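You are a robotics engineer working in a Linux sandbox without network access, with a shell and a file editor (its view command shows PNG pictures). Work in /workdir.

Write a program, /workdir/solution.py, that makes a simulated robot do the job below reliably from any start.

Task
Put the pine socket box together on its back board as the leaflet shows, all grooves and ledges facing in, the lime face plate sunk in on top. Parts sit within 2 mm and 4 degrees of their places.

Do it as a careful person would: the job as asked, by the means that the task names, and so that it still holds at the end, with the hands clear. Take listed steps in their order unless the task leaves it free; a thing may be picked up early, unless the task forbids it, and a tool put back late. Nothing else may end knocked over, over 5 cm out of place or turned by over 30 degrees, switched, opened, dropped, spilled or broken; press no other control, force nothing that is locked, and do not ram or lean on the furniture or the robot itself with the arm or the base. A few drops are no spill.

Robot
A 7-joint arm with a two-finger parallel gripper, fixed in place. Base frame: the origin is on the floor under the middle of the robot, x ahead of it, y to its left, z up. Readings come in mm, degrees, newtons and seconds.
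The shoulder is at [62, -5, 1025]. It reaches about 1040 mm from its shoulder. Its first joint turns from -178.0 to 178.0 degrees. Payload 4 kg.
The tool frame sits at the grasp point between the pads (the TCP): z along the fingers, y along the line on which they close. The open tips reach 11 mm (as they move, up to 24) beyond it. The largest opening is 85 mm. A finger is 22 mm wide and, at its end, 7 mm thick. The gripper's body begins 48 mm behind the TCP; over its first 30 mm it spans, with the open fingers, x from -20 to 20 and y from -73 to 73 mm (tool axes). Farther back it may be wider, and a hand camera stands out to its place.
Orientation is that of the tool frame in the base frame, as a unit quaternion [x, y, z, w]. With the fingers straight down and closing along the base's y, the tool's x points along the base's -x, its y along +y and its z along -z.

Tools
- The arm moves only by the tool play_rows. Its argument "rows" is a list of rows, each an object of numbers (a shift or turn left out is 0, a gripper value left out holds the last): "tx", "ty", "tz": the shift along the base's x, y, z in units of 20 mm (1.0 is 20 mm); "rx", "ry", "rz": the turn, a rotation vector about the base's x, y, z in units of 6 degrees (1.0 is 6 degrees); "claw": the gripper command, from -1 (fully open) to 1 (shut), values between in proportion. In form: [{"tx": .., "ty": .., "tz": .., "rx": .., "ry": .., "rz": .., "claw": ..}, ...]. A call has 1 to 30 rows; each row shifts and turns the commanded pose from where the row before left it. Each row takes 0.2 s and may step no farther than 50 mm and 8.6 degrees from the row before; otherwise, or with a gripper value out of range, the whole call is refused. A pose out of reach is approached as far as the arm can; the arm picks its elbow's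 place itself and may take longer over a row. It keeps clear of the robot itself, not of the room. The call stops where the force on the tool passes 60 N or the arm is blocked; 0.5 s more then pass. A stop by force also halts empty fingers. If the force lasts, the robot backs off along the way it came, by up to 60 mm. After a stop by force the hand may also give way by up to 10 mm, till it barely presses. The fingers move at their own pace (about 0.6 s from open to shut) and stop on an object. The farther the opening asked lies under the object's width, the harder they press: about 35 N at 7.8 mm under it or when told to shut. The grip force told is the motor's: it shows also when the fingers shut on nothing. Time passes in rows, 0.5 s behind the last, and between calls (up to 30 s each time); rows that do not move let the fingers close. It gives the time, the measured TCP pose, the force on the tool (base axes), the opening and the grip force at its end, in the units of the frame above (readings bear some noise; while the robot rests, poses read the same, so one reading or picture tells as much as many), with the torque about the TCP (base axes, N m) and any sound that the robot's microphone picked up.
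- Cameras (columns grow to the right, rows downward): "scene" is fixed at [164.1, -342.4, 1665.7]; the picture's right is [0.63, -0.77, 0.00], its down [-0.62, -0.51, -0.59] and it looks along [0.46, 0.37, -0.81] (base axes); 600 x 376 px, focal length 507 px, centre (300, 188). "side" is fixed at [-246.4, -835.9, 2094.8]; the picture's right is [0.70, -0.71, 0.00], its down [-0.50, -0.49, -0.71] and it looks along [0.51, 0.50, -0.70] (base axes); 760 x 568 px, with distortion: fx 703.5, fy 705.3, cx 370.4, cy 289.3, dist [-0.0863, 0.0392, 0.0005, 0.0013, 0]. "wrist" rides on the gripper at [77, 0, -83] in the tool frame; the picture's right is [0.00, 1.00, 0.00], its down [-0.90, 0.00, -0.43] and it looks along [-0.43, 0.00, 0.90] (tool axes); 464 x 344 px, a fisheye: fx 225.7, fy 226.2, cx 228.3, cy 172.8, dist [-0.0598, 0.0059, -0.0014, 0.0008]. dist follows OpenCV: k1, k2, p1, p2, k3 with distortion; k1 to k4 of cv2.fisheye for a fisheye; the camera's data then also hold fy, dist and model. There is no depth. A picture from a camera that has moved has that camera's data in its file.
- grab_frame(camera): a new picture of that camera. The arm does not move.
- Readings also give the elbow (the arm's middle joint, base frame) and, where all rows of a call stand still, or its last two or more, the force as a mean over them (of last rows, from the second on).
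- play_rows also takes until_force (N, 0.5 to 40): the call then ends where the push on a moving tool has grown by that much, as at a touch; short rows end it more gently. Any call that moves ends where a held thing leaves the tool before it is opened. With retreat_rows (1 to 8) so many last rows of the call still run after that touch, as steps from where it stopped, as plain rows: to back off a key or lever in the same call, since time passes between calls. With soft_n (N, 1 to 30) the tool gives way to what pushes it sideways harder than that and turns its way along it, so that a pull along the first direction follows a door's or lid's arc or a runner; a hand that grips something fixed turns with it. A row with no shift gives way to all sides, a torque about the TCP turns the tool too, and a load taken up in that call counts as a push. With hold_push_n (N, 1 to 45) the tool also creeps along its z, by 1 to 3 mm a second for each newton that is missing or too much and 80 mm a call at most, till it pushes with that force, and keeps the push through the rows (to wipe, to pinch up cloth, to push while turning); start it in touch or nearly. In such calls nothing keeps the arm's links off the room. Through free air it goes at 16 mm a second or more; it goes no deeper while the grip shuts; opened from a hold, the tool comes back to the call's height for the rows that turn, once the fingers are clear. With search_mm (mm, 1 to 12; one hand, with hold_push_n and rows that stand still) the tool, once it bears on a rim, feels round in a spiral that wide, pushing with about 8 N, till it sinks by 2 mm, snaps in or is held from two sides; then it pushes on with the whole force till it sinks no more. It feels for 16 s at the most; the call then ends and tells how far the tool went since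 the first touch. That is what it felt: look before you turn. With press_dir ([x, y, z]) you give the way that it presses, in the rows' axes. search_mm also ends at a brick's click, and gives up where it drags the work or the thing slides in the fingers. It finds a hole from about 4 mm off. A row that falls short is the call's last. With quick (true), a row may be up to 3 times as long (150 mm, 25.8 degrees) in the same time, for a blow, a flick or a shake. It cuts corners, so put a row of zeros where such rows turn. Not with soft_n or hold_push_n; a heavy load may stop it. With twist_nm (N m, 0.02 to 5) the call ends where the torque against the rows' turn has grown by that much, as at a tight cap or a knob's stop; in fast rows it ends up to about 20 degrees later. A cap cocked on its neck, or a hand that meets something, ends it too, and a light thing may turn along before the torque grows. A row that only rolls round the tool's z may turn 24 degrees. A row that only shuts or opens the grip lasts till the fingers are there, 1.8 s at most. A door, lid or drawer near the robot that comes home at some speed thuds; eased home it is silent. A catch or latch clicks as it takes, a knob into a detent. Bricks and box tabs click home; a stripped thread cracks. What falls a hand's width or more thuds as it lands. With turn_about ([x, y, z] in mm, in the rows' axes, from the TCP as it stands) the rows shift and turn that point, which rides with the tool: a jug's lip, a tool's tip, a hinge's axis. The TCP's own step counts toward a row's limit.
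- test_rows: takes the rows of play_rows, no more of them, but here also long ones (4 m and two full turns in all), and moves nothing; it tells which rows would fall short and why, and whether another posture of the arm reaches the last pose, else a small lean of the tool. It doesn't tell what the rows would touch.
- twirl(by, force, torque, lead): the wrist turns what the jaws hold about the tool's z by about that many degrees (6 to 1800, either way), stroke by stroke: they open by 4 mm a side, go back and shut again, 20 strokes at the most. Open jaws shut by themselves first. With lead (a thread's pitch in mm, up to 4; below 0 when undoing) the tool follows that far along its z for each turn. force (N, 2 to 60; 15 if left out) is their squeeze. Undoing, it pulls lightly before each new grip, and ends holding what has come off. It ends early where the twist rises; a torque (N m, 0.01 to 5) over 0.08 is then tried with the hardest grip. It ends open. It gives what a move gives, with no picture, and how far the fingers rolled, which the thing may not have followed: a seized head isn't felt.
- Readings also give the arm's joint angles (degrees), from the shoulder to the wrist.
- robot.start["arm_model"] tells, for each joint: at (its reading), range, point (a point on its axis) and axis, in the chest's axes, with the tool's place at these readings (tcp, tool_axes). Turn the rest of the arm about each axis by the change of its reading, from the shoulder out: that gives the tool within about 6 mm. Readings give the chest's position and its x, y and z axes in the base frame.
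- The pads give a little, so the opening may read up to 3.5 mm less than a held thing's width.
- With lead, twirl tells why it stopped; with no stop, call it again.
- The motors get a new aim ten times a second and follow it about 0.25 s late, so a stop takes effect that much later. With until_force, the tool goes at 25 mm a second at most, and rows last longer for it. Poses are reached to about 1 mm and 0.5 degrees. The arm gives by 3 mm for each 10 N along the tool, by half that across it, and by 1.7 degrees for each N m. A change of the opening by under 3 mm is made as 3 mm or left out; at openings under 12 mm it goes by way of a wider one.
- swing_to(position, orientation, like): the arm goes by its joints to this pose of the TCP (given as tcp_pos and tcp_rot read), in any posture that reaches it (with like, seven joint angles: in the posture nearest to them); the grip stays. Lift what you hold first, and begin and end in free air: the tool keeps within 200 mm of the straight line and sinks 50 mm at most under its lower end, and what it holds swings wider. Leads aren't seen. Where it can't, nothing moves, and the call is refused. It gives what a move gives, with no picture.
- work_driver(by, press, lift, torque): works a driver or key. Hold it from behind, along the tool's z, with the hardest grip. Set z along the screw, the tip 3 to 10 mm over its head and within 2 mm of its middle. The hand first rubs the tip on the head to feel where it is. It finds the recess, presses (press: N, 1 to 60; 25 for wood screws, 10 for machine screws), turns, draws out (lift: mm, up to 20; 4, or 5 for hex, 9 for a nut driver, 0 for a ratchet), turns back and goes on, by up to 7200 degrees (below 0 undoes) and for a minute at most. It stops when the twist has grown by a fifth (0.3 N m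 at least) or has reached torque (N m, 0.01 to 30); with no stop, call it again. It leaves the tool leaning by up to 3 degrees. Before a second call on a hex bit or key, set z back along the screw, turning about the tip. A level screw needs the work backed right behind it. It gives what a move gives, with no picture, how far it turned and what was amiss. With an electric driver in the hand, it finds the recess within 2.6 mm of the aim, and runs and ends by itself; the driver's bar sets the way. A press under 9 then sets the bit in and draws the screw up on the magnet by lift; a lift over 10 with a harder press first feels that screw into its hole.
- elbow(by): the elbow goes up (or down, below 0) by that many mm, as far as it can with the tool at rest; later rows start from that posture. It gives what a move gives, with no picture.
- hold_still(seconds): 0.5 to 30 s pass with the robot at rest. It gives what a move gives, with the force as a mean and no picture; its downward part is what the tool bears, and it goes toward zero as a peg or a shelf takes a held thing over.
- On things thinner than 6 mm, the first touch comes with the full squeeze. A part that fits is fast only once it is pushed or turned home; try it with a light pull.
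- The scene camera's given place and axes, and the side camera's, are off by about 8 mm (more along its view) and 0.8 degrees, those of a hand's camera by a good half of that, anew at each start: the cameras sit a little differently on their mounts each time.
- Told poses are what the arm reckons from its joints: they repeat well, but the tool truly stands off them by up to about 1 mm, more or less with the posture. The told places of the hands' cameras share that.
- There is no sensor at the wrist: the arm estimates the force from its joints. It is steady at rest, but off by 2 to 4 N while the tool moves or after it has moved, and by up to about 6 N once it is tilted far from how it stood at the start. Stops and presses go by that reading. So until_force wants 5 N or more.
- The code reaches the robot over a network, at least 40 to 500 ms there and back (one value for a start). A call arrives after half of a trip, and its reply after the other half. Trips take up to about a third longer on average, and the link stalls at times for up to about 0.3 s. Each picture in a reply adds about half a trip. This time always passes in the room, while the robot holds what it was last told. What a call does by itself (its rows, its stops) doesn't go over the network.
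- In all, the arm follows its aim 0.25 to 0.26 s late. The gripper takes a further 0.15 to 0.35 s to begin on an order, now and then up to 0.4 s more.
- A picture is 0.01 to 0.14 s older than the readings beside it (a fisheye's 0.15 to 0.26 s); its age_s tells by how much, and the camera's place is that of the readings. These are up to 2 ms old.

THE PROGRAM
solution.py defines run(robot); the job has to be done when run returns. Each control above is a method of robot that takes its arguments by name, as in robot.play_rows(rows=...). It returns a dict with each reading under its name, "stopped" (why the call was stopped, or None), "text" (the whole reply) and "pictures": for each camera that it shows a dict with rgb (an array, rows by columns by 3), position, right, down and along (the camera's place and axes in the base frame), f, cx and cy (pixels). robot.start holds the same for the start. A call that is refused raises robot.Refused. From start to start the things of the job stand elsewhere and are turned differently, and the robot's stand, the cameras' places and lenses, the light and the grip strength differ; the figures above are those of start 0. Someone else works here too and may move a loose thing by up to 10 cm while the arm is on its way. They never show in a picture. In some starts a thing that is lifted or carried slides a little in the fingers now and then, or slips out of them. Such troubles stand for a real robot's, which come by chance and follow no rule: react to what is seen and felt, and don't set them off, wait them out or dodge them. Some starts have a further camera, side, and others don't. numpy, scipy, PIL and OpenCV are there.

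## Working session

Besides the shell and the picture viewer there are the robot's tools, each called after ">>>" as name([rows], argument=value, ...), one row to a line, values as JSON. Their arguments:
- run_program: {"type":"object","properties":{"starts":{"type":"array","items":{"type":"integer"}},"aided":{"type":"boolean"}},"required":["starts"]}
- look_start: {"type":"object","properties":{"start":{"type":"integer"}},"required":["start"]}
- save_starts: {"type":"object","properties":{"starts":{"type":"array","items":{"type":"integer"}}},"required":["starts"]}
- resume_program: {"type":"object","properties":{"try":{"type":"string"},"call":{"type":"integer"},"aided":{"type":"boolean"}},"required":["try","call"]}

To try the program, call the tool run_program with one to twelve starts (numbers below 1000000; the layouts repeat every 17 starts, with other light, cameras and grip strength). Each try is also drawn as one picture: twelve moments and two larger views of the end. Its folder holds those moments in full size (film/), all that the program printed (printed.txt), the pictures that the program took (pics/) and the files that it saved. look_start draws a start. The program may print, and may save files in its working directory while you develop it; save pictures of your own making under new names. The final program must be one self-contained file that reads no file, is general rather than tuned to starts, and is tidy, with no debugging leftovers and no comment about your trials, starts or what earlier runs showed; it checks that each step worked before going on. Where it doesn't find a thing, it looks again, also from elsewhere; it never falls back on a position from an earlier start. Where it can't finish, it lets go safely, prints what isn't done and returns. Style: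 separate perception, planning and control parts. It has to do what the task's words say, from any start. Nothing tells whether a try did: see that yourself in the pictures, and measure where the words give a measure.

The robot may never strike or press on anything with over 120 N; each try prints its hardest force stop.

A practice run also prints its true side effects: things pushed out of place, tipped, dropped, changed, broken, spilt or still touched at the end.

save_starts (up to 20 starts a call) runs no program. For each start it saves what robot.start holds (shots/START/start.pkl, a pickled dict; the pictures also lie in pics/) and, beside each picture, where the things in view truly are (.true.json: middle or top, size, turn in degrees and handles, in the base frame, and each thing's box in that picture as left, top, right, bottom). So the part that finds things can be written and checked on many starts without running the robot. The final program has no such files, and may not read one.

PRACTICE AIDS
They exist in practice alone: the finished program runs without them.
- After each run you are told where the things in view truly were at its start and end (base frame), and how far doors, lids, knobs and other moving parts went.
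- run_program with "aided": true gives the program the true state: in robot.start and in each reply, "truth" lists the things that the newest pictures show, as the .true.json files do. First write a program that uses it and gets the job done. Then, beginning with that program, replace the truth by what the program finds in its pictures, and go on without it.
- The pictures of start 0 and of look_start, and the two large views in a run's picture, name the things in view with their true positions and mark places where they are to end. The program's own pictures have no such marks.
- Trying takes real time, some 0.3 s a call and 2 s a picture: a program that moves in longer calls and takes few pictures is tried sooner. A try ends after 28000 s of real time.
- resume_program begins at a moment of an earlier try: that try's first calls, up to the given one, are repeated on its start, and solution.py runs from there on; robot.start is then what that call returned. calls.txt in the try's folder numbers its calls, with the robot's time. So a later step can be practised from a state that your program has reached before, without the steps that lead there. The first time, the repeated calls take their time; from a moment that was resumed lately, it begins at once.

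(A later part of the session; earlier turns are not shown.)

```bash
cd /workdir; cat src/c_hunt.py src/e_arm.py; cat dev/dbg.py
```

```text
# ======================================================================
# Perception: finding a thing that has fallen, however it lies
# ======================================================================

def edge_layers(image, faint, clear):
    """How clearly each pixel lies on an edge, in one layer for each of eight directions."""
    slope = (cv2.Sobel(image, -1, 1, 0) + 1j * cv2.Sobel(image, -1, 0, 1)) / 8
    doubled = np.square(slope).sum(2, keepdims=True)
    aligned = (-doubled * np.exp(-0.25j * np.pi * np.arange(8))).real / (abs(doubled) + 1e-6)
    return ramp(aligned, 0.3, 0.85) * ramp(np.sqrt(abs(doubled)), faint, clear)


class Novelty:
    """The edges in a view that border on one colour and that the known things don't account for.

    Its maps have half the picture's resolution.
    """

    def __init__(self, view, colour, others):
        self.view, self.eye = view, view.camera[:3, 3]
        rows, columns = np.array(view.image.shape[:2]) // 2
        pixels = 2 * np.indices((columns, rows)).T.reshape(-1, 2) + 0.5
        rays, depths = view.rays(pixels), []
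        for boxes, T in [(shape.boxes, T) for shape, T in others] + [(finger_shadow(view.gap), view.tool)]:
            enter, leave = crossings(boxes, apply(inv(T), self.eye)[None], rays @ T[:3, :3])
            depths.append(np.where((enter > 0) & (leave > enter), enter, 900).min(1))
        self.depth = (np.min(depths, 0) * view.inside(pixels)).reshape(rows, columns)
        busy = np.array([shape is LEAFLET for shape, _ in others] + [True])[np.argmin(depths, 0)]
        plain = ndimage.binary_erosion(~busy.reshape(rows, columns) & (self.depth % 900 > 0), iterations=2)

        known = edge_layers(np.dstack(np.gradient(self.depth)), 0.1, 0.3)
        for shape, T in others:
            probes = EdgeProbes(view, shape, T, others, 0)
            column, row = (probes.pixels / 2 + 0.25).astype(int).T
            marks = np.zeros(known.shape, bool)
            marks[row, column, self.layer(probes.normals[:, ::-1] * [1, -1])] = True
            known = np.maximum(known, ndimage.maximum_filter(marks, 3, mode="wrap"))
        self.open = (1 - known) * plain[..., None]
        self.colour = cv2.resize(view.classes[..., colour], (columns, rows), interpolation=cv2.INTER_AREA)
        edges = edge_layers(cv2.GaussianBlur(view.image, (0, 0), 0.7), 6, 22)[:2 * rows, :2 * columns]
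        self.edges = (edges.reshape(rows, 2, columns, 2, -1).mean((1, 3)) * self.open
                      * ndimage.maximum_filter(self.colour, 5)[..., None]).astype(np.float32)

    @staticmethod
    def layer(run):
        return np.rint(np.arctan2(run[..., 1], run[..., 0]) * 8 / np.pi).astype(int) % 8

    def spread(self, radius):
        """The edge maps, with each edge reaching about that many cells to its sides."""
        wide = ndimage.maximum_filter(self.edges, (2 * radius + 1, 2 * radius + 1, 1))
        return ndimage.gaussian_filter(wide, (0.6 * radius, 0.6 * radius, 0))

    def cells(self, points):
        """Row and column of some points, and whether nothing known hides them."""
        cell = np.clip(self.view.pixels(points) / 2 + 0.25, 0, np.array(self.depth.shape[::-1]) - 1).astype(int)
        row, column = cell[..., 1], cell[..., 0]
        return row, column, norm(points - self.eye, axis=-1) < self.depth[row, column] + 3

    def tally(self, shape, poses, edges):
        """For each pose, sums over the hull's silhouette and over the inside: borne out, in sight, and in all."""
        def placed(points):
            return np.einsum("nij,...j->n...i", poses[:, :3, :3], points) + poses[:, :3, 3].reshape(
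                -1, *[1] * (points.ndim - 1), 3)

        ribs, faces = shape.ribs
        eye = np.einsum("nji,nj->ni", poses[:, :3, :3], self.eye - poses[:, :3, 3])
        facing = np.hstack([eye < shape.low, eye > shape.high])
        points = placed(ribs)
        run = np.diff(self.view.pixels(points[:, :, ::3]), axis=2)
        weight = (facing[:, faces[:, 0]] ^ facing[:, faces[:, 1]])[..., None] * norm(run, axis=3) ** 0.7 * np.ones(4)
        row, column, free = self.cells(points)
        shown, telling = (layers[row, column, self.layer(run)] * free for layers in (edges, self.open))
        rim = [(weight * value).sum((1, 2)) for value in (shown, np.maximum(shown, telling), 1)]
        row, column, free = self.cells(placed(shape.filling[np.linspace(0, len(shape.filling) - 1, 14).astype(int)]))
        return np.array([rim, [(self.colour[row, column] * free).sum(1), free.sum(1), np.full(len(poses), 14)]])


class Hunt:
    """A random search, from coarse to fine, for the pose of a thing among the novel edges of some views."""

    def __init__(self, kind, views, others):
        self.shape, self.random = kind.shape, np.random.default_rng(0)
        self.novelties = [Novelty(view, kind.colour, others) for view in views]

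    def scores(self, poses, radius):
        maps, found = [novelty.spread(radius) for novelty in self.novelties], []
        for batch in np.array_split(poses, len(poses) // 2000 + 1):
            sums = sum(novelty.tally(self.shape, batch, edges) for novelty, edges in zip(self.novelties, maps))
            rim, inside = sums[:, 0] / (0.7 * sums[:, 1] + 0.3 * sums[:, 2])
            found.append((rim + 0.05) * inside)
        return np.concatenate(found)

    def scatter(self, point, radius, count):
        """Random poses over the table round a point, mostly where all views have novel edges; half of them level."""
        places = point + self.random.uniform([-radius, -radius, 1], [radius, radius, 80], (300000, 3))
        interest, witnesses = 0.0, 0.0
        for novelty in self.novelties:
            row, column, free = novelty.cells(places)
            near = ndimage.maximum_filter(novelty.edges.max(2), int(np.median(self.shape.size) * 0.7) + 1)
            interest, witnesses = interest + np.log(near[row, column] + 0.02) * free, witnesses + free
        chance = np.exp(4 * (interest - 0.5) / (witnesses + 0.5)) * (witnesses > 0) + 1e-12
        tilts = self.random.normal(size=(count, 3)) * [22, 22, 0] * self.random.choice([0, 0, 0.3, 1], (count, 1))
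        turns = (Rotation.from_rotvec(self.random.uniform(0, 180, (count, 1)) * UP, degrees=True)
                 * Rotation.from_rotvec(tilts, degrees=True))
        poses = np.array(FACES[:3])[self.random.integers(3, size=count)]
        poses[:, :3, :3] = turns.as_matrix() @ poses[:, :3, :3]
        poses[:, :3, 3] = self.random.choice(places, count, p=chance / chance.sum())
        return poses[poses[:, 2, 3] - abs(poses[:, 2, :3]) @ self.shape.high > point[2] - 8]

    def climb(self, poses, radius, keep):
        """The best of some poses, each improved by a few rounds of random steps."""
        poses = poses[np.argsort(-self.scores(poses, radius))[:keep]]
        levers = np.sqrt(self.shape.high @ self.shape.high - self.shape.high ** 2)
        for _ in range(4):
            moves = self.random.normal(size=(len(poses), 12, 6)) * (0.8 * radius + 0.8)
            moves *= self.random.choice([0, 0.5, 1.5], moves.shape)
            moves[:, 0] = 0
            steps = np.tile(np.eye(4), (moves.size // 6, 1, 1))
            steps[:, :3, :3] = Rotation.from_rotvec(moves.reshape(-1, 6)[:, 3:] / levers).as_matrix()
            steps[:, :3, 3] = moves.reshape(-1, 6)[:, :3]
            trials = poses[:, None] @ steps.reshape(-1, 12, 4, 4)
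            scores = self.scores(trials.reshape(-1, 4, 4), radius).reshape(-1, 12)
            poses = trials[np.arange(len(poses)), scores.argmax(1)]
        return poses[np.argsort(-scores.max(1))]

    def proposals(self, point, radius, count):
        """Some different poses round a point on the table that the views suggest, best first."""
        poses, kept = self.scatter(point, radius, 30000), []
        for blur, keep in ((4, 200), (2, 80), (1, 40), (0, 30)):
            poses = self.climb(poses, blur, keep)
        for T in poses:
            if all(abs(apply(nearest_alike(T, other) - other, self.shape.corners)).max() > 8 for other in kept):
                kept.append(T)
        return kept[:count]


def at_rest(shape, T, supports):
    """A fitted pose put right by what it can stand on; None if it hangs in the air or is sunk in something."""
    if isinstance(shape, Peg):
        axis = T[:3, 2] * np.copysign(1, T[2, 2])
        T = pose(*T[:3, 3], np.degrees(np.arctan2(axis[1], axis[0])), np.degrees(np.arccos(min(axis[2], 1))))
    if abs(apply(levelled(T) - T, shape.corners)).max() < 1.8:
        level = levelled(T)
        bottom = apply(level, shape.corners)[:, 2].min()
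        tops = supports.tops[Solids([(shape.hull, level)]).gaps_to(supports) < 2.5]
        T = next((shape.resting(level, top) for top in sorted(tops, key=lambda top: abs(top - bottom))
                  if abs(top - bottom) < 2.5), T)
    return T if abs(Solids([(shape.boxes, T)]).gap_to(supports)) < 3.5 else None


def find_fallen(kind, views, others, point, radius, sockets):
    """(merit, pose) of the best match for a thing anywhere round a point on the table.

    sockets are the poses in which it could have sunk into other things.
    """
    hunt, supports = Hunt(kind, views, others), Solids([(shape.boxes, T) for shape, T in others])
    matches = []
    for T in hunt.proposals(point, radius, 5):
        fits = [fit_pose(kind.shape, T @ turn, views, (3, 3, 3, 6, 6, 6), others, span=(3, 3, 3, 0, 0, 0))
                for turn in (HALF_TURNS if kind.handed else HALF_TURNS[:1])]
        fit = max(fits, key=lambda option: option.support)
        matches.append((fit, at_rest(kind.shape, fit.pose, supports), 0.0))
    for T in sockets:
        fit = fit_pose(kind.shape, shifted(T, z=kind.entry / 2), views, (1, 1, 2, 3, 3, 1), others,
                       span=(0, 0, kind.entry / 2 + 1, 0, 0, 0))
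        matches.append((fit, fit.pose, 0.05))
    return max((((likeness(kind, fit, views, others) + lead) * min(1, hunt.scores(T[None], 1)[0] / 0.3), T)
                for fit, T, lead in matches if T is not None), key=lambda match: match[0], default=(0.0, None))


# ======================================================================
# Control: the arm
# ======================================================================

SURVEY_HEIGHT = 1060.0


class Setback(Exception):
    """A step went wrong; it can be tried again."""


class Stuck(Exception):
    """The job can't be finished."""


class Arm:
    """Moves the tool. Its aim is the pose at which the tool should come to rest after the last order."""

    def __init__(self, robot, planner):
        self.robot, self.planner = robot, planner
        self.reading = robot.start
        self.aim, self.rests = self.pose, 0
        self.hand_eye = HandEye()
        self.hand_eye.pairs.append((self.pose, View(robot.start["pictures"]["wrist"], self.hand_eye, self.gap).told))
        self.hand_eye.solve()

    @property
    def pose(self):
        T = pose(*self.reading["tcp_pos"])
        T[:3, :3] = Rotation.from_quat(self.reading["tcp_rot"]).as_matrix()
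        return T

    @property
    def gap(self):
        return self.reading["finger_gap"]

    def rest(self, seconds):
        """Let the tool settle in free air. What it misses its aim by is averaged over the rests at one place."""
        self.reading = self.robot.hold_still(seconds=seconds)
        self.rests = min(self.rests + 1, 4)
        self.aim = between(self.aim, self.pose, 1 / self.rests)

    def view(self):
        """A picture from the hand camera."""
        self.rest(1.0)
        view = View(self.robot.grab_frame(camera="wrist")["pictures"]["wrist"], self.hand_eye, self.gap)
        self.hand_eye.pairs.append((self.pose, view.told))
        return view

    def play(self, path, gap=None, **options):
        """Run through the poses of a path. Returns why the arm stopped early, or None."""
        for first in range(0, len(path), 30):
            poses = [self.aim] + path[first:first + 30]
            steps = [np.r_[(b - a)[:3, 3] / 20, untwist(b @ inv(a))[3:] / 6] for a, b in zip(poses, poses[1:])]
            rows = [dict(zip(("tx", "ty", "tz", "rx", "ry", "rz"), map(float, step))) for step in steps]
            if gap is not None:
                rows[0]["claw"] = float(np.clip(1 - gap / 42.5, -1, 1))
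            self.reading = self.robot.play_rows(rows=rows, **options)
            self.aim = poses[-1]
            if norm(np.sum(steps, 0)) > 3:
                self.rests = 0
            stop = self.reading["stopped"] or ("out of reach" if "out of reach" in self.reading["text"] else None)
            if stop and "on the row's line" in stop:
                line = [between(a, b, t) for a, b in zip(poses, poses[1:]) for t in np.linspace(0, 1, 12)]
                self.aim = min(line, key=lambda T: norm(untwist(inv(T) @ self.pose)))
            elif stop or "hold_push_n" in options:
                self.aim, self.rests = self.pose, 0
            if stop:
                return stop
        return None

    def travel(self, path, gap=None):
        """Run through a path in free air. The elbow wanders aside as the hand turns, so it is raised on the way."""
        for part in np.array_split(np.arange(len(path)), len(path) // 15 + 1):
            stop = self.play([path[k] for k in part], gap)
            if stop:
                return stop
            if norm(self.reading["elbow"] - self.planner.shoulder - self.planner.elbow(self.pose)) > 55:
                self.reading, self.rests = self.robot.elbow(by=150), 0
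        return None

    def move(self, goal, step=20.0, **options):
        """Go straight to the goal."""
        return self.play(self.planner.path(self.aim, goal, step), **options)

    def rise(self, height, step=8.0):
        return self.move(self.planner.pulled_in(shifted(self.aim, z=height)), step)

    def home_in(self, goal):
        """Come down to a goal in free air, with a rest just before it."""
        self.move(shifted(goal, z=1.5), step=3.0)
        self.rest(0.5)
        self.move(goal)

    def ease(self):
        """Stop bearing down on what the tool has met."""
        self.move(at_height(self.aim, self.pose[2, 3] + 0.3))

    def grip(self, gap):
        self.play([self.aim], gap)

    @property
    def turned_over(self):
        """Whether the upper arm or the wrist is bent the other way than the planner reckons with."""
        return min(self.reading["joint angles"][1], self.reading["joint angles"][5]) < 0

    def get_ready(self):
        """Open the hand and rise; bring the elbow up and the last joint to the middle of its range."""
        self.move(at_height(self.aim, SURVEY_HEIGHT), gap=85)
        start, turn = self.aim, -self.reading["joint angles"][6]
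        count = int(abs(turn) / 8) + 1
        self.travel([start @ pose(yaw=-turn * (k + 1) / count) for k in range(count)])
        self.right_itself()

    def right_itself(self):
        """If the arm is turned over, go high up near the robot and swing into the usual posture there."""
        bearing = np.degrees(np.arctan2(*self.planner.wrist(self.aim)[1::-1]))
        for radius in (380, 340, 440):
            if not self.turned_over:
                return
            self.rise(SURVEY_HEIGHT - self.aim[2, 3], step=30)
            goal = pose(*self.planner.base, 0, bearing) @ tool_down(radius, 0, SURVEY_HEIGHT + 40, 180)
            self.travel(self.planner.path(self.aim, goal, 30))
            with suppress(self.robot.Refused):
                self.reading = self.robot.swing_to(position=goal[:3, 3].tolist(),
                                                   orientation=Rotation.from_matrix(goal[:3, :3]).as_quat().tolist(),
                                                   like=[float(bearing), 10, 0, 90, 0, 80, 0])
                self.aim, self.rests = self.pose, 0


import pickle as _pk, time as _time, traceback as _tb
import warnings; warnings.filterwarnings("ignore", message="Gimbal")
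np.set_printoptions(precision=2, suppress=True, linewidth=200)
_OUT = open("log.txt", "w", buffering=1)
_Q = open('q.txt', 'w', buffering=1)
def log(*a): print(*a, file=_OUT)
def P4(T): return np.r_[T[:3, 3], Rotation.from_matrix(T[:3, :3]).as_euler('ZYX', degrees=True)]
_S = dict(n=0, tag='', truth=None, job=None, calls=0, known={}, t=0)
CHAOS, SPARE, LIMIT, _T0 = {}, True, 1500, _time.time()
class _Spy:
    def __init__(s, r): s._r = r; s.start = r.start; s.Refused = r.Refused
    def __getattr__(s, k):
        f = getattr(s._r, k)
        def g(**kw):
            job = _S['job']
            if _time.time() - _T0 > LIMIT: raise Exception('dev time limit')
            if k == 'play_rows' and job.held is not None and CHAOS.get(job.held.kind.name) and job.arm.gap > 3 and 'until_force' not in kw and 'claw' not in kw['rows'][0] \
                    and _S.setdefault('drops', {}).get(job.held.kind.name, 0) < CHAOS[job.held.kind.name][1] and not _S.get('spare', {}).get(id(job.held)) \
                    and sum(r_['tz'] for r_ in kw['rows']) < 0.3 + 3 * (len(kw['rows']) > 5) and _RNG.random() < CHAOS[job.held.kind.name][0] * (len(kw['rows']) + 2) / 10:
                n = _RNG.integers(len(kw['rows']) + 1); gap = job.arm.gap; _S['drops'][job.held.kind.name] = _S['drops'].get(job.held.kind.name, 0) + 1
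                _S.setdefault('spare', {})[id(job.held)] = SPARE
                if n: f(rows=kw['rows'][:n])
                f(rows=[dict(claw=1 - (gap + 6) / 42.5)]); r = f(rows=[dict(claw=1.0)]); r['stopped'] = 'the held thing left the tool'; _S['calls'] += 2 + (n > 0); _S['last'] = r
                log(f"!! CHAOS {job.held.kind.name} in {_S['tag']} gap {r['finger_gap']}"); return r
            r = f(**kw); _S['calls'] += 1; _S['last'] = r; _S['t'] = r.get('time_s', _S['t'])
            if k in ('play_rows','elbow','swing_to'): print(_S['calls'], k, _S['tag'], np.round(r['joint angles']), np.round(r['elbow']), np.round(r['tcp_pos']), file=_Q)
            if k == 'elbow': _S['elbows'] = _S.get('elbows', 0) + 1
            if 'joint angles' in r: _S['q3'] = max(_S.get('q3', 0), abs(r['joint angles'][2]))
            if k == 'play_rows':
                extra = [l for l in r['text'].split('\n')[9:] if not l.startswith(('chest', 'joints', 'stopped in', 'elbow')) and l.strip()]
                opt = {a: b for a, b in kw.items() if a != 'rows'}
                if r['stopped'] or extra or opt: log(f"    #{_S['calls']} t={r['time_s']:.0f} {len(kw['rows'])} {opt} p={np.array(r['tcp_pos'])} F={np.array(r['wrist_force'])} gap={r['finger_gap']} {(r['stopped'] or '')[:110]}", str(extra)[:260] if extra else '')
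            return r
        return g
_view0 = Arm.view
def _view(self):
    v = _view0(self); r = _S['last']; data = r["pictures"]["wrist"]; h = self.hand_eye
    v.n = _S['n']; _S['n'] += 1; tr = r.get('truth'); tr = tr['things'] if isinstance(tr, dict) else tr
    _S['truth'] = tr; sc = _S['job'].scene
    with open('views.pkl', 'ab') as f:
        _pk.dump(dict(n=v.n, name=_S['tag'], pic=data, gap=self.gap, tool=self.pose, he=(h.offset, h.mount, h.correction), truth=tr, call=_S['calls'],
                      board=sc.board and sc.board.pose, things=[(t.kind.name, t.pose, t.seat, t is _S['job'].held) for t in sc.things], leaflet=sc.leaflet), f)
    cv2.imwrite(f"v{v.n:03d}_{_S['tag']}.jpg", data['rgb'][:, :, ::-1])
    return v
Arm.view = _view
def _true(thing):
    name = {'face plate': 'lime face plate'}.get(thing.kind.name, thing.kind.name)
    c = [t for t in _S['truth'] or [] if t['name'] == name]
    if not c: return ''
    t = min(c, key=lambda t: norm(np.array(t['centre']) - thing.pose[:3, 3]))
    return f"| true-mine {np.array(t['centre']) - thing.pose[:3, 3]} yaw {wrap(t['yaw'] - (90 if name == 'end piece' else 0) - yaw_of(thing.pose)):.1f} tilt {t.get('tilt')}"
def _wrap(cls, name, before=None, after=None, tag=True):
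    f = getattr(cls, name, None)
    if f is None: return
    def g(self, *a, **k):
        old = _S['tag']
        if tag: _S['tag'] = name
        b = before(self, *a, **k) if before else None
        try: r = f(self, *a, **k)
        finally: _S['tag'] = old
        if after: after(self, r, b, *a, **k)
        return r
    setattr(cls, name, g)
_fit0 = fit_pose
_FITS = []
def fit_pose(*a, **k):
    f = _fit0(*a, **k); _FITS.append(f); return f
_ft0 = find_things
def find_things(kind, rest, views, *a):
    r = _ft0(kind, rest, views, *a)
    if r: log(f'    find {kind.name} z{rest[2,3]:.0f} v{views[-1].n}x{len(views)}', ' '.join(f'{s:.2f}@{P4(T)[[0,1,3]].round(1)}' for s, T in r[:3]))
    return r
_job0 = Job.__init__
def _job(self, robot): global _RNG; _RNG = np.random.default_rng(int(abs(sum(robot.start['joint angles'])) * 10)); _S['job'] = self; _job0(self, _Spy(robot))
Job.__init__ = _job
_wrap(Job, 'survey', after=lambda s, r, b: log('survey', P4(s.scene.board.pose), untwist(s.arm.hand_eye.correction), [(t.kind.name, P4(t.pose)[[0, 1, 3]].round()) for t in s.scene.things if t.kind is not DOWELS]))
_wrap(Job, 'mount', before=lambda s, k: log(f"MOUNT {k.name} #{_S['calls']} t={_S['t']:.0f} q={np.round(s.arm.reading['joint angles'])}"))
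_wrap(Job, 'spot', before=lambda s, t, *a: t.pose, after=lambda s, r, b, t, *a: log(f'  spot {t.kind.name} {r} moved {P4(inv(b) @ t.pose)[[0,1,2,3]]}', _true(t)), tag=False)
_wrap(Job, 'seek', before=lambda s, t: log(f"  SEEK {t.kind.name} #{_S['calls']} v{_S['n']}"), after=lambda s, r, b, t: log('  FOUND', P4(t.pose), _true(t)))
_ff0 = find_fallen
def find_fallen(kind, views, others, point, radius, sockets):
    r = _ff0(kind, views, others, point, radius, sockets)
    with open('hunts.pkl', 'ab') as f: _pk.dump(dict(kind=kind.name, ns=[v.n for v in views], others=[(s.name, s.boxes, T) for s, T in others], point=point, sockets=sockets, result=r), f)
    log(f'    hunt {kind.name} v{views[0].n}x{len(views)} {r[0]:.2f}', r[1] is not None and P4(r[1]), r[1] is not None and _true(Thing(kind, r[1]))); return r
_wrap(Job, 'press_home', before=lambda s, t, seat: log('  PRESS', P4(inv(s.scene.board.pose @ t.kind.seats[seat]) @ t.pose)))
MOVES = {}
def _move(s, thing, goal):
    t = thing.carrier or thing; n = t.kind.name
    if _RNG.random() < MOVES.get(n, 0) and not _S.setdefault('moved', {}).get(n) and not s.scene.propped(t) or (n == 'face plate' and _RNG.random() < MOVES.get(n, 0)):
        for _ in range(200):
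            T = shifted(t.pose @ pose(yaw=_RNG.uniform(-25, 25)), *apply(pose(yaw=_RNG.uniform(0, 360)), (_RNG.uniform(40, 100), 0, 0)))
            old = t.pose; t.put(T)
            if (n == 'face plate' or Solids([(t.kind.shape.hull, T)]).gap_to(s.scene.solids([t])) > 15) and np.all(abs(apply(inv(s.scene.table[1]) @ T, t.kind.shape.corners))[:, :2] < s.scene.table[0].high[:2]) and norm(T[:2, 3] - s.planner.base) < 660:
                _S['moved'][n] = 1; log('!! CHAOS move', n, P4(old), P4(T)); return
            t.put(old)
TOPPLE = {}
def _topple(s, kind):
    if not TOPPLE.get(kind.name): return
    TOPPLE[kind.name] -= 1; opts = []
    for t in s.scene.loose(kind):
        for side in (1, -1):
            for yaw in (0, 180):
                T = tool_down(*apply(t.pose, (0, side * 20, 0))[:2], s.scene.level + 54, yaw_of(t.pose) + yaw)
                E = shifted(T, *(-side * 36 * t.pose[:3, 1]))
                if np.isfinite(s.planner.station_cost(T, 0, 50, s.scene.obstacles()) + s.planner.strain(E)): opts.append((t, T, E))
    if not opts: return
    t, T, E = opts[_RNG.integers(len(opts))]; log('!! CHAOS topple', kind.name, P4(t.pose))
    s.go(shifted(T, z=50), gap=0); s.arm.move(T, step=8); s.arm.move(E, step=4); s.arm.rise(60); t.lost = True
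_wrap(Job, 'mount', before=_topple)
_wrap(Job, 'drag', before=lambda s, t: log('  DRAG', P4(t.pose)), after=lambda s, r, b, t: log('  DRAGGED to', P4(t.pose)))
_wrap(Arm, 'right_itself', before=lambda s: s.turned_over and log('  RIGHTING', np.round(s.reading['joint angles'])), tag=False)
_wrap(Job, 'inspect'); _wrap(Job, 'approach', before=_move); _wrap(Job, 'insert'); _wrap(Job, 'set_down', before=lambda s, T: log('  SETDOWN', P4(T)))
_wrap(Job, 'pick', before=lambda s, p: log(f"  pick #{_S['calls']} cost {p.cost:.1f} w{p.grip.width:.0f}/{p.grip.opening:.0f} low {p.grip.low} final {p.final} at {P4(p.pick @ pose(pitch=180))}"))
_wrap(Job, 'measure_hold', before=lambda s, v, **k: (s.held.local, len(_FITS)), after=lambda s, r, b, v, **k: log(f'  hold v{v.n}', ' '.join(f'{untwist(v.tool[:3,:3].T.shape and inv(b[0]) @ inv(v.tool) @ f.pose)} {f.support:.2f}/{f.count}' for f in _FITS[b[1]:][-2:]), _true(s.held)), tag=False)
_wrap(Job, 'track_box', before=lambda s, *a, **k: s.scene.board.pose, after=lambda s, r, b, *a, **k: log(f'  box {P4(inv(b) @ s.scene.board.pose)[:4]} {_FITS[-1].support:.2f}/{_FITS[-1].count}'), tag=False)
_wrap(Arm, 'home_in', after=lambda s, r, b, g: log('  home_in err', untwist(s.pose @ inv(g))[3:], (s.pose - g)[:3, 3]), tag=False)
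_wrap(Job, 'release', before=lambda s: log('  release', P4(inv(s.scene.board.pose) @ s.held.pose), np.array(s.arm.reading['wrist_force'])))
_wrap(Job, 'review', after=lambda s, r, b, t: s.scene.lost() and log('!! UNSEATED', [t.kind.name for t in s.scene.lost()]))
_wrap(Job, 'gauge'); _wrap(Job, 'felt_at', before=lambda s, z: log(f'  felt {z - s.held.pose[2, 3]:.2f}'), tag=False)
_wrap(Job, 'still_there', after=lambda s, r, b, t, v: _FITS[-1].count and log(f'  still {t.kind.name} {r} {_FITS[-1].support:.2f}/{_FITS[-1].count}'), tag=False)
_wrap(Job, 'in_seat', before=lambda s, t, v: len(_FITS), after=lambda s, r, b, t, v: log(f'  seated {r} v{v[-1].n} {untwist(inv(t.pose) @ _FITS[b].pose)}', ' '.join(f'{f.support:.2f}/{f.count}' for f in _FITS[b:]), _true(t)), tag=False)
_wrap(Job, 'enter_straight', after=lambda s, r, b, g: log('  lower', r, P4(inv(g) @ s.held.pose)), tag=False)
_wrap(Job, 'enter_tilted', after=lambda s, r, b, g: log('  lower', r, P4(inv(g) @ s.held.pose)), tag=False)
_wrap(Job, 'free_hand', before=lambda s: log(f"  RECOVER #{_S['calls']} held {s.held and s.held.kind.name} gap {s.arm.gap}", s.held and P4(inv(s.scene.board.pose) @ s.held.pose)))
_wrap(Job, 'feel_board', before=lambda s: s.scene.board.pose[2, 3], after=lambda s, r, b: log(f'  FELT {r:.2f} seen {b:.2f}'))
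_wrap(Job, 'lower', after=lambda s, r, b, g, *a, **k: log('  down', round(r, 1), P4(inv(g) @ s.held.pose)), tag=False)
for _E in (Setback, Stuck):
    def _init(self, *a, _n=_E.__name__): Exception.__init__(self, *a); log(f"!! {_n} #{_S['calls']} v{_S['n']} t={_S['t']:.0f}", *a)
    _E.__init__ = _init
_run0 = run
def run(robot):
    t0 = _time.time()
    try: _run0(robot)
    except Exception: log('!! EXC', _tb.format_exc()); print('EXC')
    log(f"END calls {_S['calls']} views {_S['n']} t={_S['t']:.0f} real {_time.time()-t0:.0f} cpu {_time.process_time():.0f} elb {_S.get('elbows')} q3 {_S.get('q3'):.0f}")
```

```bash
cd /workdir; cat src/a_geometry.py; cat dev/h1.py dev/h2.py
```

```text
"""Put the pine socket box together: dowels, long sides, end pieces, face plate.

Lengths are in mm, angles in degrees, forces in N. Poses are 4 x 4 matrices.
The file has four parts: geometry, perception, planning and control.
"""
import itertools
from contextlib import suppress
from dataclasses import dataclass, field
from functools import cached_property

import cv2
import numpy as np
from numpy.linalg import inv, norm
from scipy import ndimage
from scipy.optimize import linear_sum_assignment
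from scipy.spatial.transform import Rotation

# ======================================================================
# Geometry: poses, and the shapes of the kit and of the hand
# ======================================================================

UP = np.array([0.0, 0.0, 1.0])


def pose(x=0.0, y=0.0, z=0.0, yaw=0.0, pitch=0.0, roll=0.0):
    T = np.eye(4)
    T[:3, :3] = Rotation.from_euler("ZYX", [yaw, pitch, roll], degrees=True).as_matrix()
    T[:3, 3] = x, y, z
    return T


def twist(v):
    """The pose of a shift v[:3] and a rotation vector v[3:]."""
    T = np.eye(4)
    T[:3, :3] = cv2.Rodrigues(np.radians(np.array(v[3:6], float)))[0]
    T[:3, 3] = v[:3]
    return T


def untwist(T):
    return np.r_[T[:3, 3], Rotation.from_matrix(T[:3, :3]).as_rotvec(degrees=True)]


def between(a, b, share):
    """The pose that share of the way from a to b."""
    return a @ twist(share * untwist(inv(a) @ b))


def apply(T, points):
    return np.asarray(points, float) @ T[:3, :3].T + T[:3, 3]


def shifted(T, x=0.0, y=0.0, z=0.0):
    """T moved along the base axes."""
    return pose(x, y, z) @ T


def at_height(T, z):
    return shifted(T, z=z - T[2, 3])


def yaw_of(T):
    return np.degrees(np.arctan2(-T[0, 1], T[1, 1]))


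def tilt_of(T):
    return np.degrees(np.arccos(np.clip(abs(T[2, 2]), 0, 1)))


def wrap(angle):
    return (angle + 180) % 360 - 180


def unit(v):
    return v / np.maximum(norm(v, axis=-1, keepdims=True), 1e-9)


def tool_down(x, y, z, yaw):
    """Fingers straight down; at yaw 0 the hand camera is on the -x side."""
    return pose(x, y, z, yaw) @ pose(pitch=180)


# The six ways up of a box, and the half turns that leave a box where it is.
FACES = [pose(), pose(roll=90), pose(pitch=90), pose(roll=-90), pose(pitch=-90), pose(roll=180)]
HALF_TURNS = [pose(), pose(yaw=180), pose(pitch=180), pose(roll=180)]


def face_of(T, tolerance=0.5):
    """Which way up a thing lies, or None if it leans."""
    face = max(FACES, key=lambda option: option[2, :3] @ T[2, :3])
    return face if face[2, :3] @ T[2, :3] > np.cos(np.radians(tolerance)) else None


def levelled(T):
    """The pose turned, about its origin, by the least that makes it lie on one of its faces."""
    up = T[:3, :3] @ face_of(T, 90)[2, :3]
    return T @ twist(np.r_[0, 0, 0, unit(np.cross(up, UP)) @ T[:3, :3] * np.degrees(np.arccos(min(up[2], 1)))])


def nearest_alike(T, other):
    """Of the half turns of a box at T, the one that is turned least from the other pose."""
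    return min((T @ turn for turn in HALF_TURNS), key=lambda option: norm(untwist(inv(other) @ option)[3:]))


def turned(boxes, T):
    """Boxes (x0, x1, y0, y1, z0, z1) moved by a pose that turns by right angles only."""
    ends = np.stack([apply(T, boxes[:, 0::2]), apply(T, boxes[:, 1::2])], -1)
    return np.sort(ends, -1).reshape(-1, 6)


def grown(boxes, margin):
    return np.asarray(boxes, float) + np.tile([-margin, margin], 3)


class Solids:
    """Oriented boxes, made from pairs of (boxes, pose)."""

    def __init__(self, pairs):
        self.centres = np.vstack([apply(T, (b[:, 0::2] + b[:, 1::2]) / 2) for b, T in pairs])
        self.halves = np.vstack([(b[:, 1::2] - b[:, 0::2]) / 2 for b, _ in pairs])
        self.axes = np.vstack([np.tile(T[:3, :3].T, (len(b), 1, 1)) for b, T in pairs])

    @property
    def tops(self):
        return self.centres[:, 2] + (abs(self.axes[:, :, 2]) * self.halves).sum(1)

    def gaps_to(self, other):
        """The gap to each box of the other set, by separating axes; it is negative where they overlap."""
        i, j = np.indices((len(self.centres), len(other.centres))).reshape(2, -1)
        mine, theirs = self.axes[i], other.axes[j]
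        crossed = np.cross(mine[:, :, None], theirs[:, None]).reshape(-1, 9, 3)
        crossed = np.where(norm(crossed, axis=2, keepdims=True) > 1e-3, unit(crossed), mine[:, :1])
        axes = np.concatenate([mine, theirs, crossed], 1)
        apart = abs(axes @ (other.centres[j] - self.centres[i])[..., None])
        for frame, half in ((mine, self.halves[i]), (theirs, other.halves[j])):
            apart = apart - abs(axes @ frame.transpose(0, 2, 1)) @ half[..., None]
        return apart.max(1).reshape(len(self.centres), -1).min(0)

    def gap_to(self, other):
        return float(self.gaps_to(other).min())


def crossings(boxes, origins, rays):
    """How far along each ray it enters and leaves each of some boxes (x0, x1, y0, y1, z0, z1)."""
    rays = np.where(np.abs(rays) < 1e-8, 1e-8, rays)[:, None]
    low, high = ((boxes[:, side::2] - origins[:, None]) / rays for side in (0, 1))
    return np.minimum(low, high).max(2), np.maximum(low, high).min(2)


def hidden_by(boxes, eye, points):
    """Which points a set of boxes hides from the eye."""
    enter, leave = crossings(boxes, points, unit(eye - points))
    return (np.minimum(leave, norm(eye - points, axis=1)[:, None]) > np.maximum(enter, 0.3) + 1e-6).any(1)


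def along_segments(segments, step):
    """Evenly spread points on segments, with their directions."""
    points, directions = [], []
    for a, b in segments:
        a, b = np.array(a, float), np.array(b, float)
        length = norm(b - a)
        count = max(1, int((length - 2) / step))
        for t in (np.arange(count) + 0.5) / count:
            points.append(a + unit(b - a) * (1 + t * (length - 2)))
            directions.append(unit(b - a))
    return np.array(points), np.array(directions)


def circle(x, y, z, radius, count):
    angle = np.arange(count) * 2 * np.pi / count
    spokes = np.c_[np.cos(angle), np.sin(angle), np.zeros(count)]
    return np.array([x, y, z]) + radius * spokes, np.cross(UP, spokes)


class Shape:
    """A rigid thing: boxes that fill it, and points along its visible edges."""

    def __init__(self, name, boxes, points=np.zeros((0, 3)), directions=np.zeros((0, 3))):
        self.name = name
        self.boxes = np.array(boxes, float)
        self.points, self.directions = points, directions
        self.low, self.high = self.boxes[:, 0::2].min(0), self.boxes[:, 1::2].max(0)
        self.size = self.high - self.low
        self.middle = (self.low + self.high) / 2
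        self.corners = np.array(list(itertools.product(*zip(self.low, self.high))))
        self.hull = np.column_stack([self.low, self.high]).reshape(1, 6)

    @cached_property
    def filling(self):
        """Points spread through the inside."""
        counts = np.clip(self.size // 5, 2, 24).astype(int)
        ticks = [low + (np.arange(n) + 0.5) / n * size for low, size, n in zip(self.low, self.size, counts)]
        points = np.array(list(itertools.product(*ticks)))[:, None]
        return points[np.all((points >= self.boxes[:, 0::2]) & (points <= self.boxes[:, 1::2]), 2).any(1), 0]

    @cached_property
    def ribs(self):
        """The twelve edges of the hull: points along each, and the numbers of the two faces that meet in it."""
        points, faces = [], []
        for a, b in itertools.combinations(self.corners, 2):
            if np.count_nonzero(a != b) == 1:
                points.append(np.linspace(0.88 * a + 0.12 * b, 0.12 * a + 0.88 * b, 4))
                faces.append([axis + 3 * (a[axis] == self.high[axis]) for axis in np.flatnonzero(a == b)])
        return np.array(points), np.array(faces)

    def resting(self, face, z):
        """The pose face, raised or lowered till the shape touches a top at height z."""
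        return shifted(face, z=z - apply(face, self.corners)[:, 2].min())

    def outline(self, eye):
        seen = ~hidden_by(self.boxes, eye, self.points)
        return self.points[seen], self.directions[seen]


class Peg(Shape):
    """A round pin with chamfered ends; its outline depends on the viewpoint."""

    def __init__(self, name, radius, length, chamfer):
        super().__init__(name, [[-radius, radius, -radius, radius, -length / 2, length / 2]])
        self.boxes = self.boxes * [0.68, 0.68, 0.68, 0.68, 1, 1]
        self.radius, self.half, self.chamfer = radius, length / 2, chamfer

    def outline(self, eye):
        toward = unit(eye * [1, 1, 0])
        flank = np.cross(UP, toward) * self.radius
        reach = UP * (self.half - self.chamfer)
        pieces = [along_segments([(s * flank - reach, s * flank + reach) for s in (1, -1)], 1.5)]
        for end in (1, -1):
            points, directions = circle(0, 0, end * (self.half - self.chamfer / 2),
                                        self.radius - self.chamfer / 2, 20)
            keep = (points @ toward > 0) | (end * eye[2] > self.half)
            pieces.append((points[keep], directions[keep]))
        return tuple(np.concatenate(p) for p in zip(*pieces))


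class Group(Shape):
    """Several shapes, as (shape, pose) at right angles to each other, taken as one rigid thing."""

    def __init__(self, name, members):
        super().__init__(name, np.vstack([turned(shape.boxes, T) for shape, T in members]))
        self.members = members

    def outline(self, eye):
        pieces = [(shape.outline(apply(inv(T), eye)), T) for shape, T in self.members]
        points = np.vstack([apply(T, p) for (p, _), T in pieces])
        directions = np.vstack([d @ T[:3, :3].T for (_, d), T in pieces])
        seen = ~hidden_by(self.boxes, eye, points)
        return points[seen], directions[seen]


def carved(name, size, cuts=(), step=3.0, marks=()):
    """A block about its middle, less some box-shaped cuts; marks are further edges on it."""
    whole = np.outer(size, [-0.5, 0.5]).ravel()
    limits = np.array([whole, *cuts], float)
    grid = [np.unique(limits[:, 2 * a:2 * a + 2]) for a in range(3)]
    centres = np.stack(np.meshgrid(*[(g[1:] + g[:-1]) / 2 for g in grid], indexing="ij"), -1)
    solid = np.ones(centres.shape[:3], bool)
    for cut in limits[1:]:
        solid &= ~np.all((centres > cut[0::2]) & (centres < cut[1::2]), -1)
    boxes = [np.concatenate([grid[a][cell[a]:cell[a] + 2] for a in range(3)]) for cell in np.argwhere(solid)]
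    segments = []
    for a, b, c in ((0, 1, 2), (1, 0, 2), (2, 0, 1)):
        cells = np.pad(solid, 1).astype(int).transpose(a, b, c)[1:-1]
        around = cells[:, 1:, 1:] + cells[:, :-1, 1:] + cells[:, 1:, :-1] + cells[:, :-1, :-1]
        for i, j, k in np.argwhere(around % 2 == 1):
            segment = np.zeros((2, 3))
            segment[:, a], segment[:, b], segment[:, c] = grid[a][i:i + 2], grid[b][j], grid[c][k]
            segments.append(segment)
    return Shape(name, boxes, *(np.concatenate(p) for p in zip(along_segments(segments, step), *marks)))


HOLES = [(x, y) for y in (33.0, -33.0) for x in (60.0, -60.0)]


def back_board():
    """The board's top face with its four holes; the origin lies in that face."""
    rim = [(110, 40, 0), (-110, 40, 0), (-110, -40, 0), (110, -40, 0)]
    pieces = [along_segments(zip(rim, rim[1:] + rim[:1]), 3.0)]
    pieces += [circle(x, y, 0, 2.9, 10) for x, y in HOLES]
    return Shape("back board", [[-110, 110, -40, 40, -12, 0]], *(np.concatenate(p) for p in zip(*pieces)))


# Each part is long along its x; grooves and ledges face its -y.
BOARD = back_board()
DOWEL = Peg("dowel", 3.0, 30.0, 0.8)
SIDE = carved("long side", (220, 14, 40), [[85.5, 98.5, -7, -2, -20, 20], [-98.5, -85.5, -7, -2, -20, 20],
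                                            [-85.5, 85.5, -7, -3, 17, 20]],
              marks=[circle(x, 0, -20, 3.2, 10) for x in (60, -60)])
END = carved("end piece", (61, 12, 40), [[-30.5, 30.5, -6, -2, 17, 20]], step=2.0)
PLATE = carved("face plate", (179, 59, 4), [[x - 19, x + 19, -19, 19, -2, 2] for x in (-60, 0, 60)])
BLOCK = carved("dowel block", (160, 36, 12), marks=[circle(x, 0, 6, 3.3, 10) for x in (-60, -20, 20, 60)])
JIG = Group("jig", [(carved("base", (252, 112, 3)), pose(z=-13.5))]
            + [(carved("stop", size, marks=[circle(0, 0, 4.75, 3, 10)]), pose(s * x, s * y, -7.25))
               for size, x, y in (((80, 14, 9.5), 0, 48), ((14, 60, 9.5), 118, 0)) for s in (1, -1)])
PLATE_REST = carved("plate rest", (70, 68, 12), [[-25, 25, -34, -5, -6, 6], [-25, 25, 5, 34, -6, 6],
                                                 [-25, 25, -5, 5, 0, 6]])
LEAFLET = carved("leaflet", (420, 2, 282), step=8.0)
BOARD_HEIGHT = 15.0
LEAFLET_LEAN = 20.0
HAND_CAMERA = np.array([77.0, 0.0, -83.0])


def tip_reach(gap):
    """How far the fingertips reach beyond the TCP at this opening."""
    return 24.3 - 13.0 * (gap / 85.0) ** 2.6


def hand_boxes(gap):
    """Boxes, in the tool frame, that hold the fingers, the gripper, its camera and the wrist."""
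    half, tip, links = gap / 2, tip_reach(gap), 64 + 0.11 * gap
    boxes = [[-20, 20, -48, 48, -78, -48], [-14, 14, -links, links, -95, -48], [-48, 48, -48, 48, -360, -72],
             [20, 102, -25, 25, -125, -62]]
    for width, inner, outer, low in ((11, half, half + 7.5, tip), (14, half + 2, half + 17, tip - 15),
                                     (20, half, half + 17, tip - 37), (14, half, min(half + 34, links), tip - 42),
                                     (14, half, min(half + 45, links), tip - 56)):
        boxes += [[-width, width, inner, outer, -48, low], [-width, width, -outer, -inner, -48, low]]
    return np.array(boxes, float)


def finger_shadow(gap):
    """Boxes, in the tool frame, that cover the hand in its camera's picture."""
    half, tip = gap / 2, tip_reach(gap)
    boxes = [[-45, 26, -90, 90, -150, -44]]
    for width, inner, outer, low in ((12, half - 0.5, half + 9, tip + 1), (16, half + 2, half + 24, tip - 14),
                                     (22, half + 1, half + 60, tip - 40)):
        boxes += [[-width, width, inner, outer, -60, low], [-width, width, -outer, -inner, -60, low]]
    return np.array(boxes, float)


from lib import *
import time
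K={k.name:k for k in (BLOCKS,DOWELS,SIDES,ENDS,PLATES)}
def setup(run,ns):
    E=entries(run); V=[]
    for n in ns:
        e=E[n]; h=HandEye(); h.offset,h.mount,h.correction=e['he']; v=View(e['pic'],h,e['gap']); v.n=n; v.name=e['name']; v.truth=e['truth']; V.append(v)
    return E,V
if __name__=='__main__':
  for run,ns,idx,pt in (('017_start53',(33,34,35),None,(664,80)),('017_start53',(39,40,41),None,(754,84))):
    E,V=setup(run,ns); e=E[ns[-1]]; b=e['board']; level=b[2,3]-15
    th=[(K[t[0]].shape,t[1]) for t in e['things'] if not (t[0]=='dowel' and t[1][2,3]>775)]
    others=th+[(BOARD,b),(JIG,b),(Shape('table',[[-218,218,-474,474,-60,0]]),pose(b[0,3]-4,b[1,3]+110,level))]+[(LEAFLET,T) for T in e['leaflet']]
    t0=time.time(); H=Hunt(DOWELS,V,others); t1=time.time(); P=H.proposals(np.r_[pt,level],130,5); t2=time.time()
    print(t1-t0,t2-t1)
    for T in P: print(P4(T),H.scores(T[None],0),H.scores(T[None],1))
    print([t['centre'] for t in e['truth'] if t['name']=='dowel'])
    m,T=find_fallen(DOWELS,V,others,np.r_[pt,level],130,[b@s for s in DOWELS.seats]); print(m,T is not None and P4(T))
    if ns[0]==33: ims=[np.dstack([(1-N.open.mean(2))*200,N.edges.max(2)*255,N.edges.max(2)*255]).astype(np.uint8).repeat(2,0).repeat(2,1) for N in H.novelties]+[v.image.astype(np.uint8)[:,:,::-1] for v in V]
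  mont('../tmp/a.png',ims,3)
from h1 import *
import sol_all
SH={s.name:s for s in (BOARD,DOWEL,SIDE,END,PLATE,BLOCK,JIG,PLATE_REST,LEAFLET)}
def hunts(run):
    L=[]
    with open(f'/workdir/runs/{run}/hunts.pkl','rb') as f:
        while True:
            try: L.append(pickle.load(f))
            except EOFError: return L
def replay(run,h,verbose=True):
    E,V=setup(run,h['ns']); others=[(SH.get(n) or Shape(n,b),T) for n,b,T in h['others']]; kind=K[h['kind']]
    tr=[t for t in V[-1].truth or [] if t['name']=={'face plate':'lime face plate'}.get(kind.name,kind.name)]
    def err(T): return min([norm(np.array(t['centre'])-T[:3,3]) for t in tr] or [-1])
    if verbose:
        H=Hunt(kind,V,others); sup=Solids([(s.boxes,T) for s,T in others])
        for T in H.proposals(h['point'],140,5):
            f=fit_pose(kind.shape,T,V,(3,3,3,6,6,6),others,span=(3,3,3,0,0,0))
            print('   ',P4(f.pose).round(0),'err %.1f sup %.2f like %.2f score %.2f gap %.1f'%(err(f.pose),f.support,likeness(kind,f,V,others),H.scores(f.pose[None],1)[0],Solids([(kind.shape.boxes,f.pose)]).gap_to(sup)))
    else:
        m,T=find_fallen(kind,V,others,h['point'],140,h['sockets']); o=h['result']
        print(run,kind.name,h['ns'][0],len(V),'old %.2f err %.1f'%(o[0],err(o[1]) if o[1] is not None else -1),'new %.2f err %.1f'%(m,err(T) if T is not None else -1),flush=True)
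if __name__=='__main__':
    for run,first in (('033_start7',105),('033_start9',101)):
        for h in hunts(run):
            if h['ns'][0]==first: print(run,h['ns'],h['point']); replay(run,h)
```

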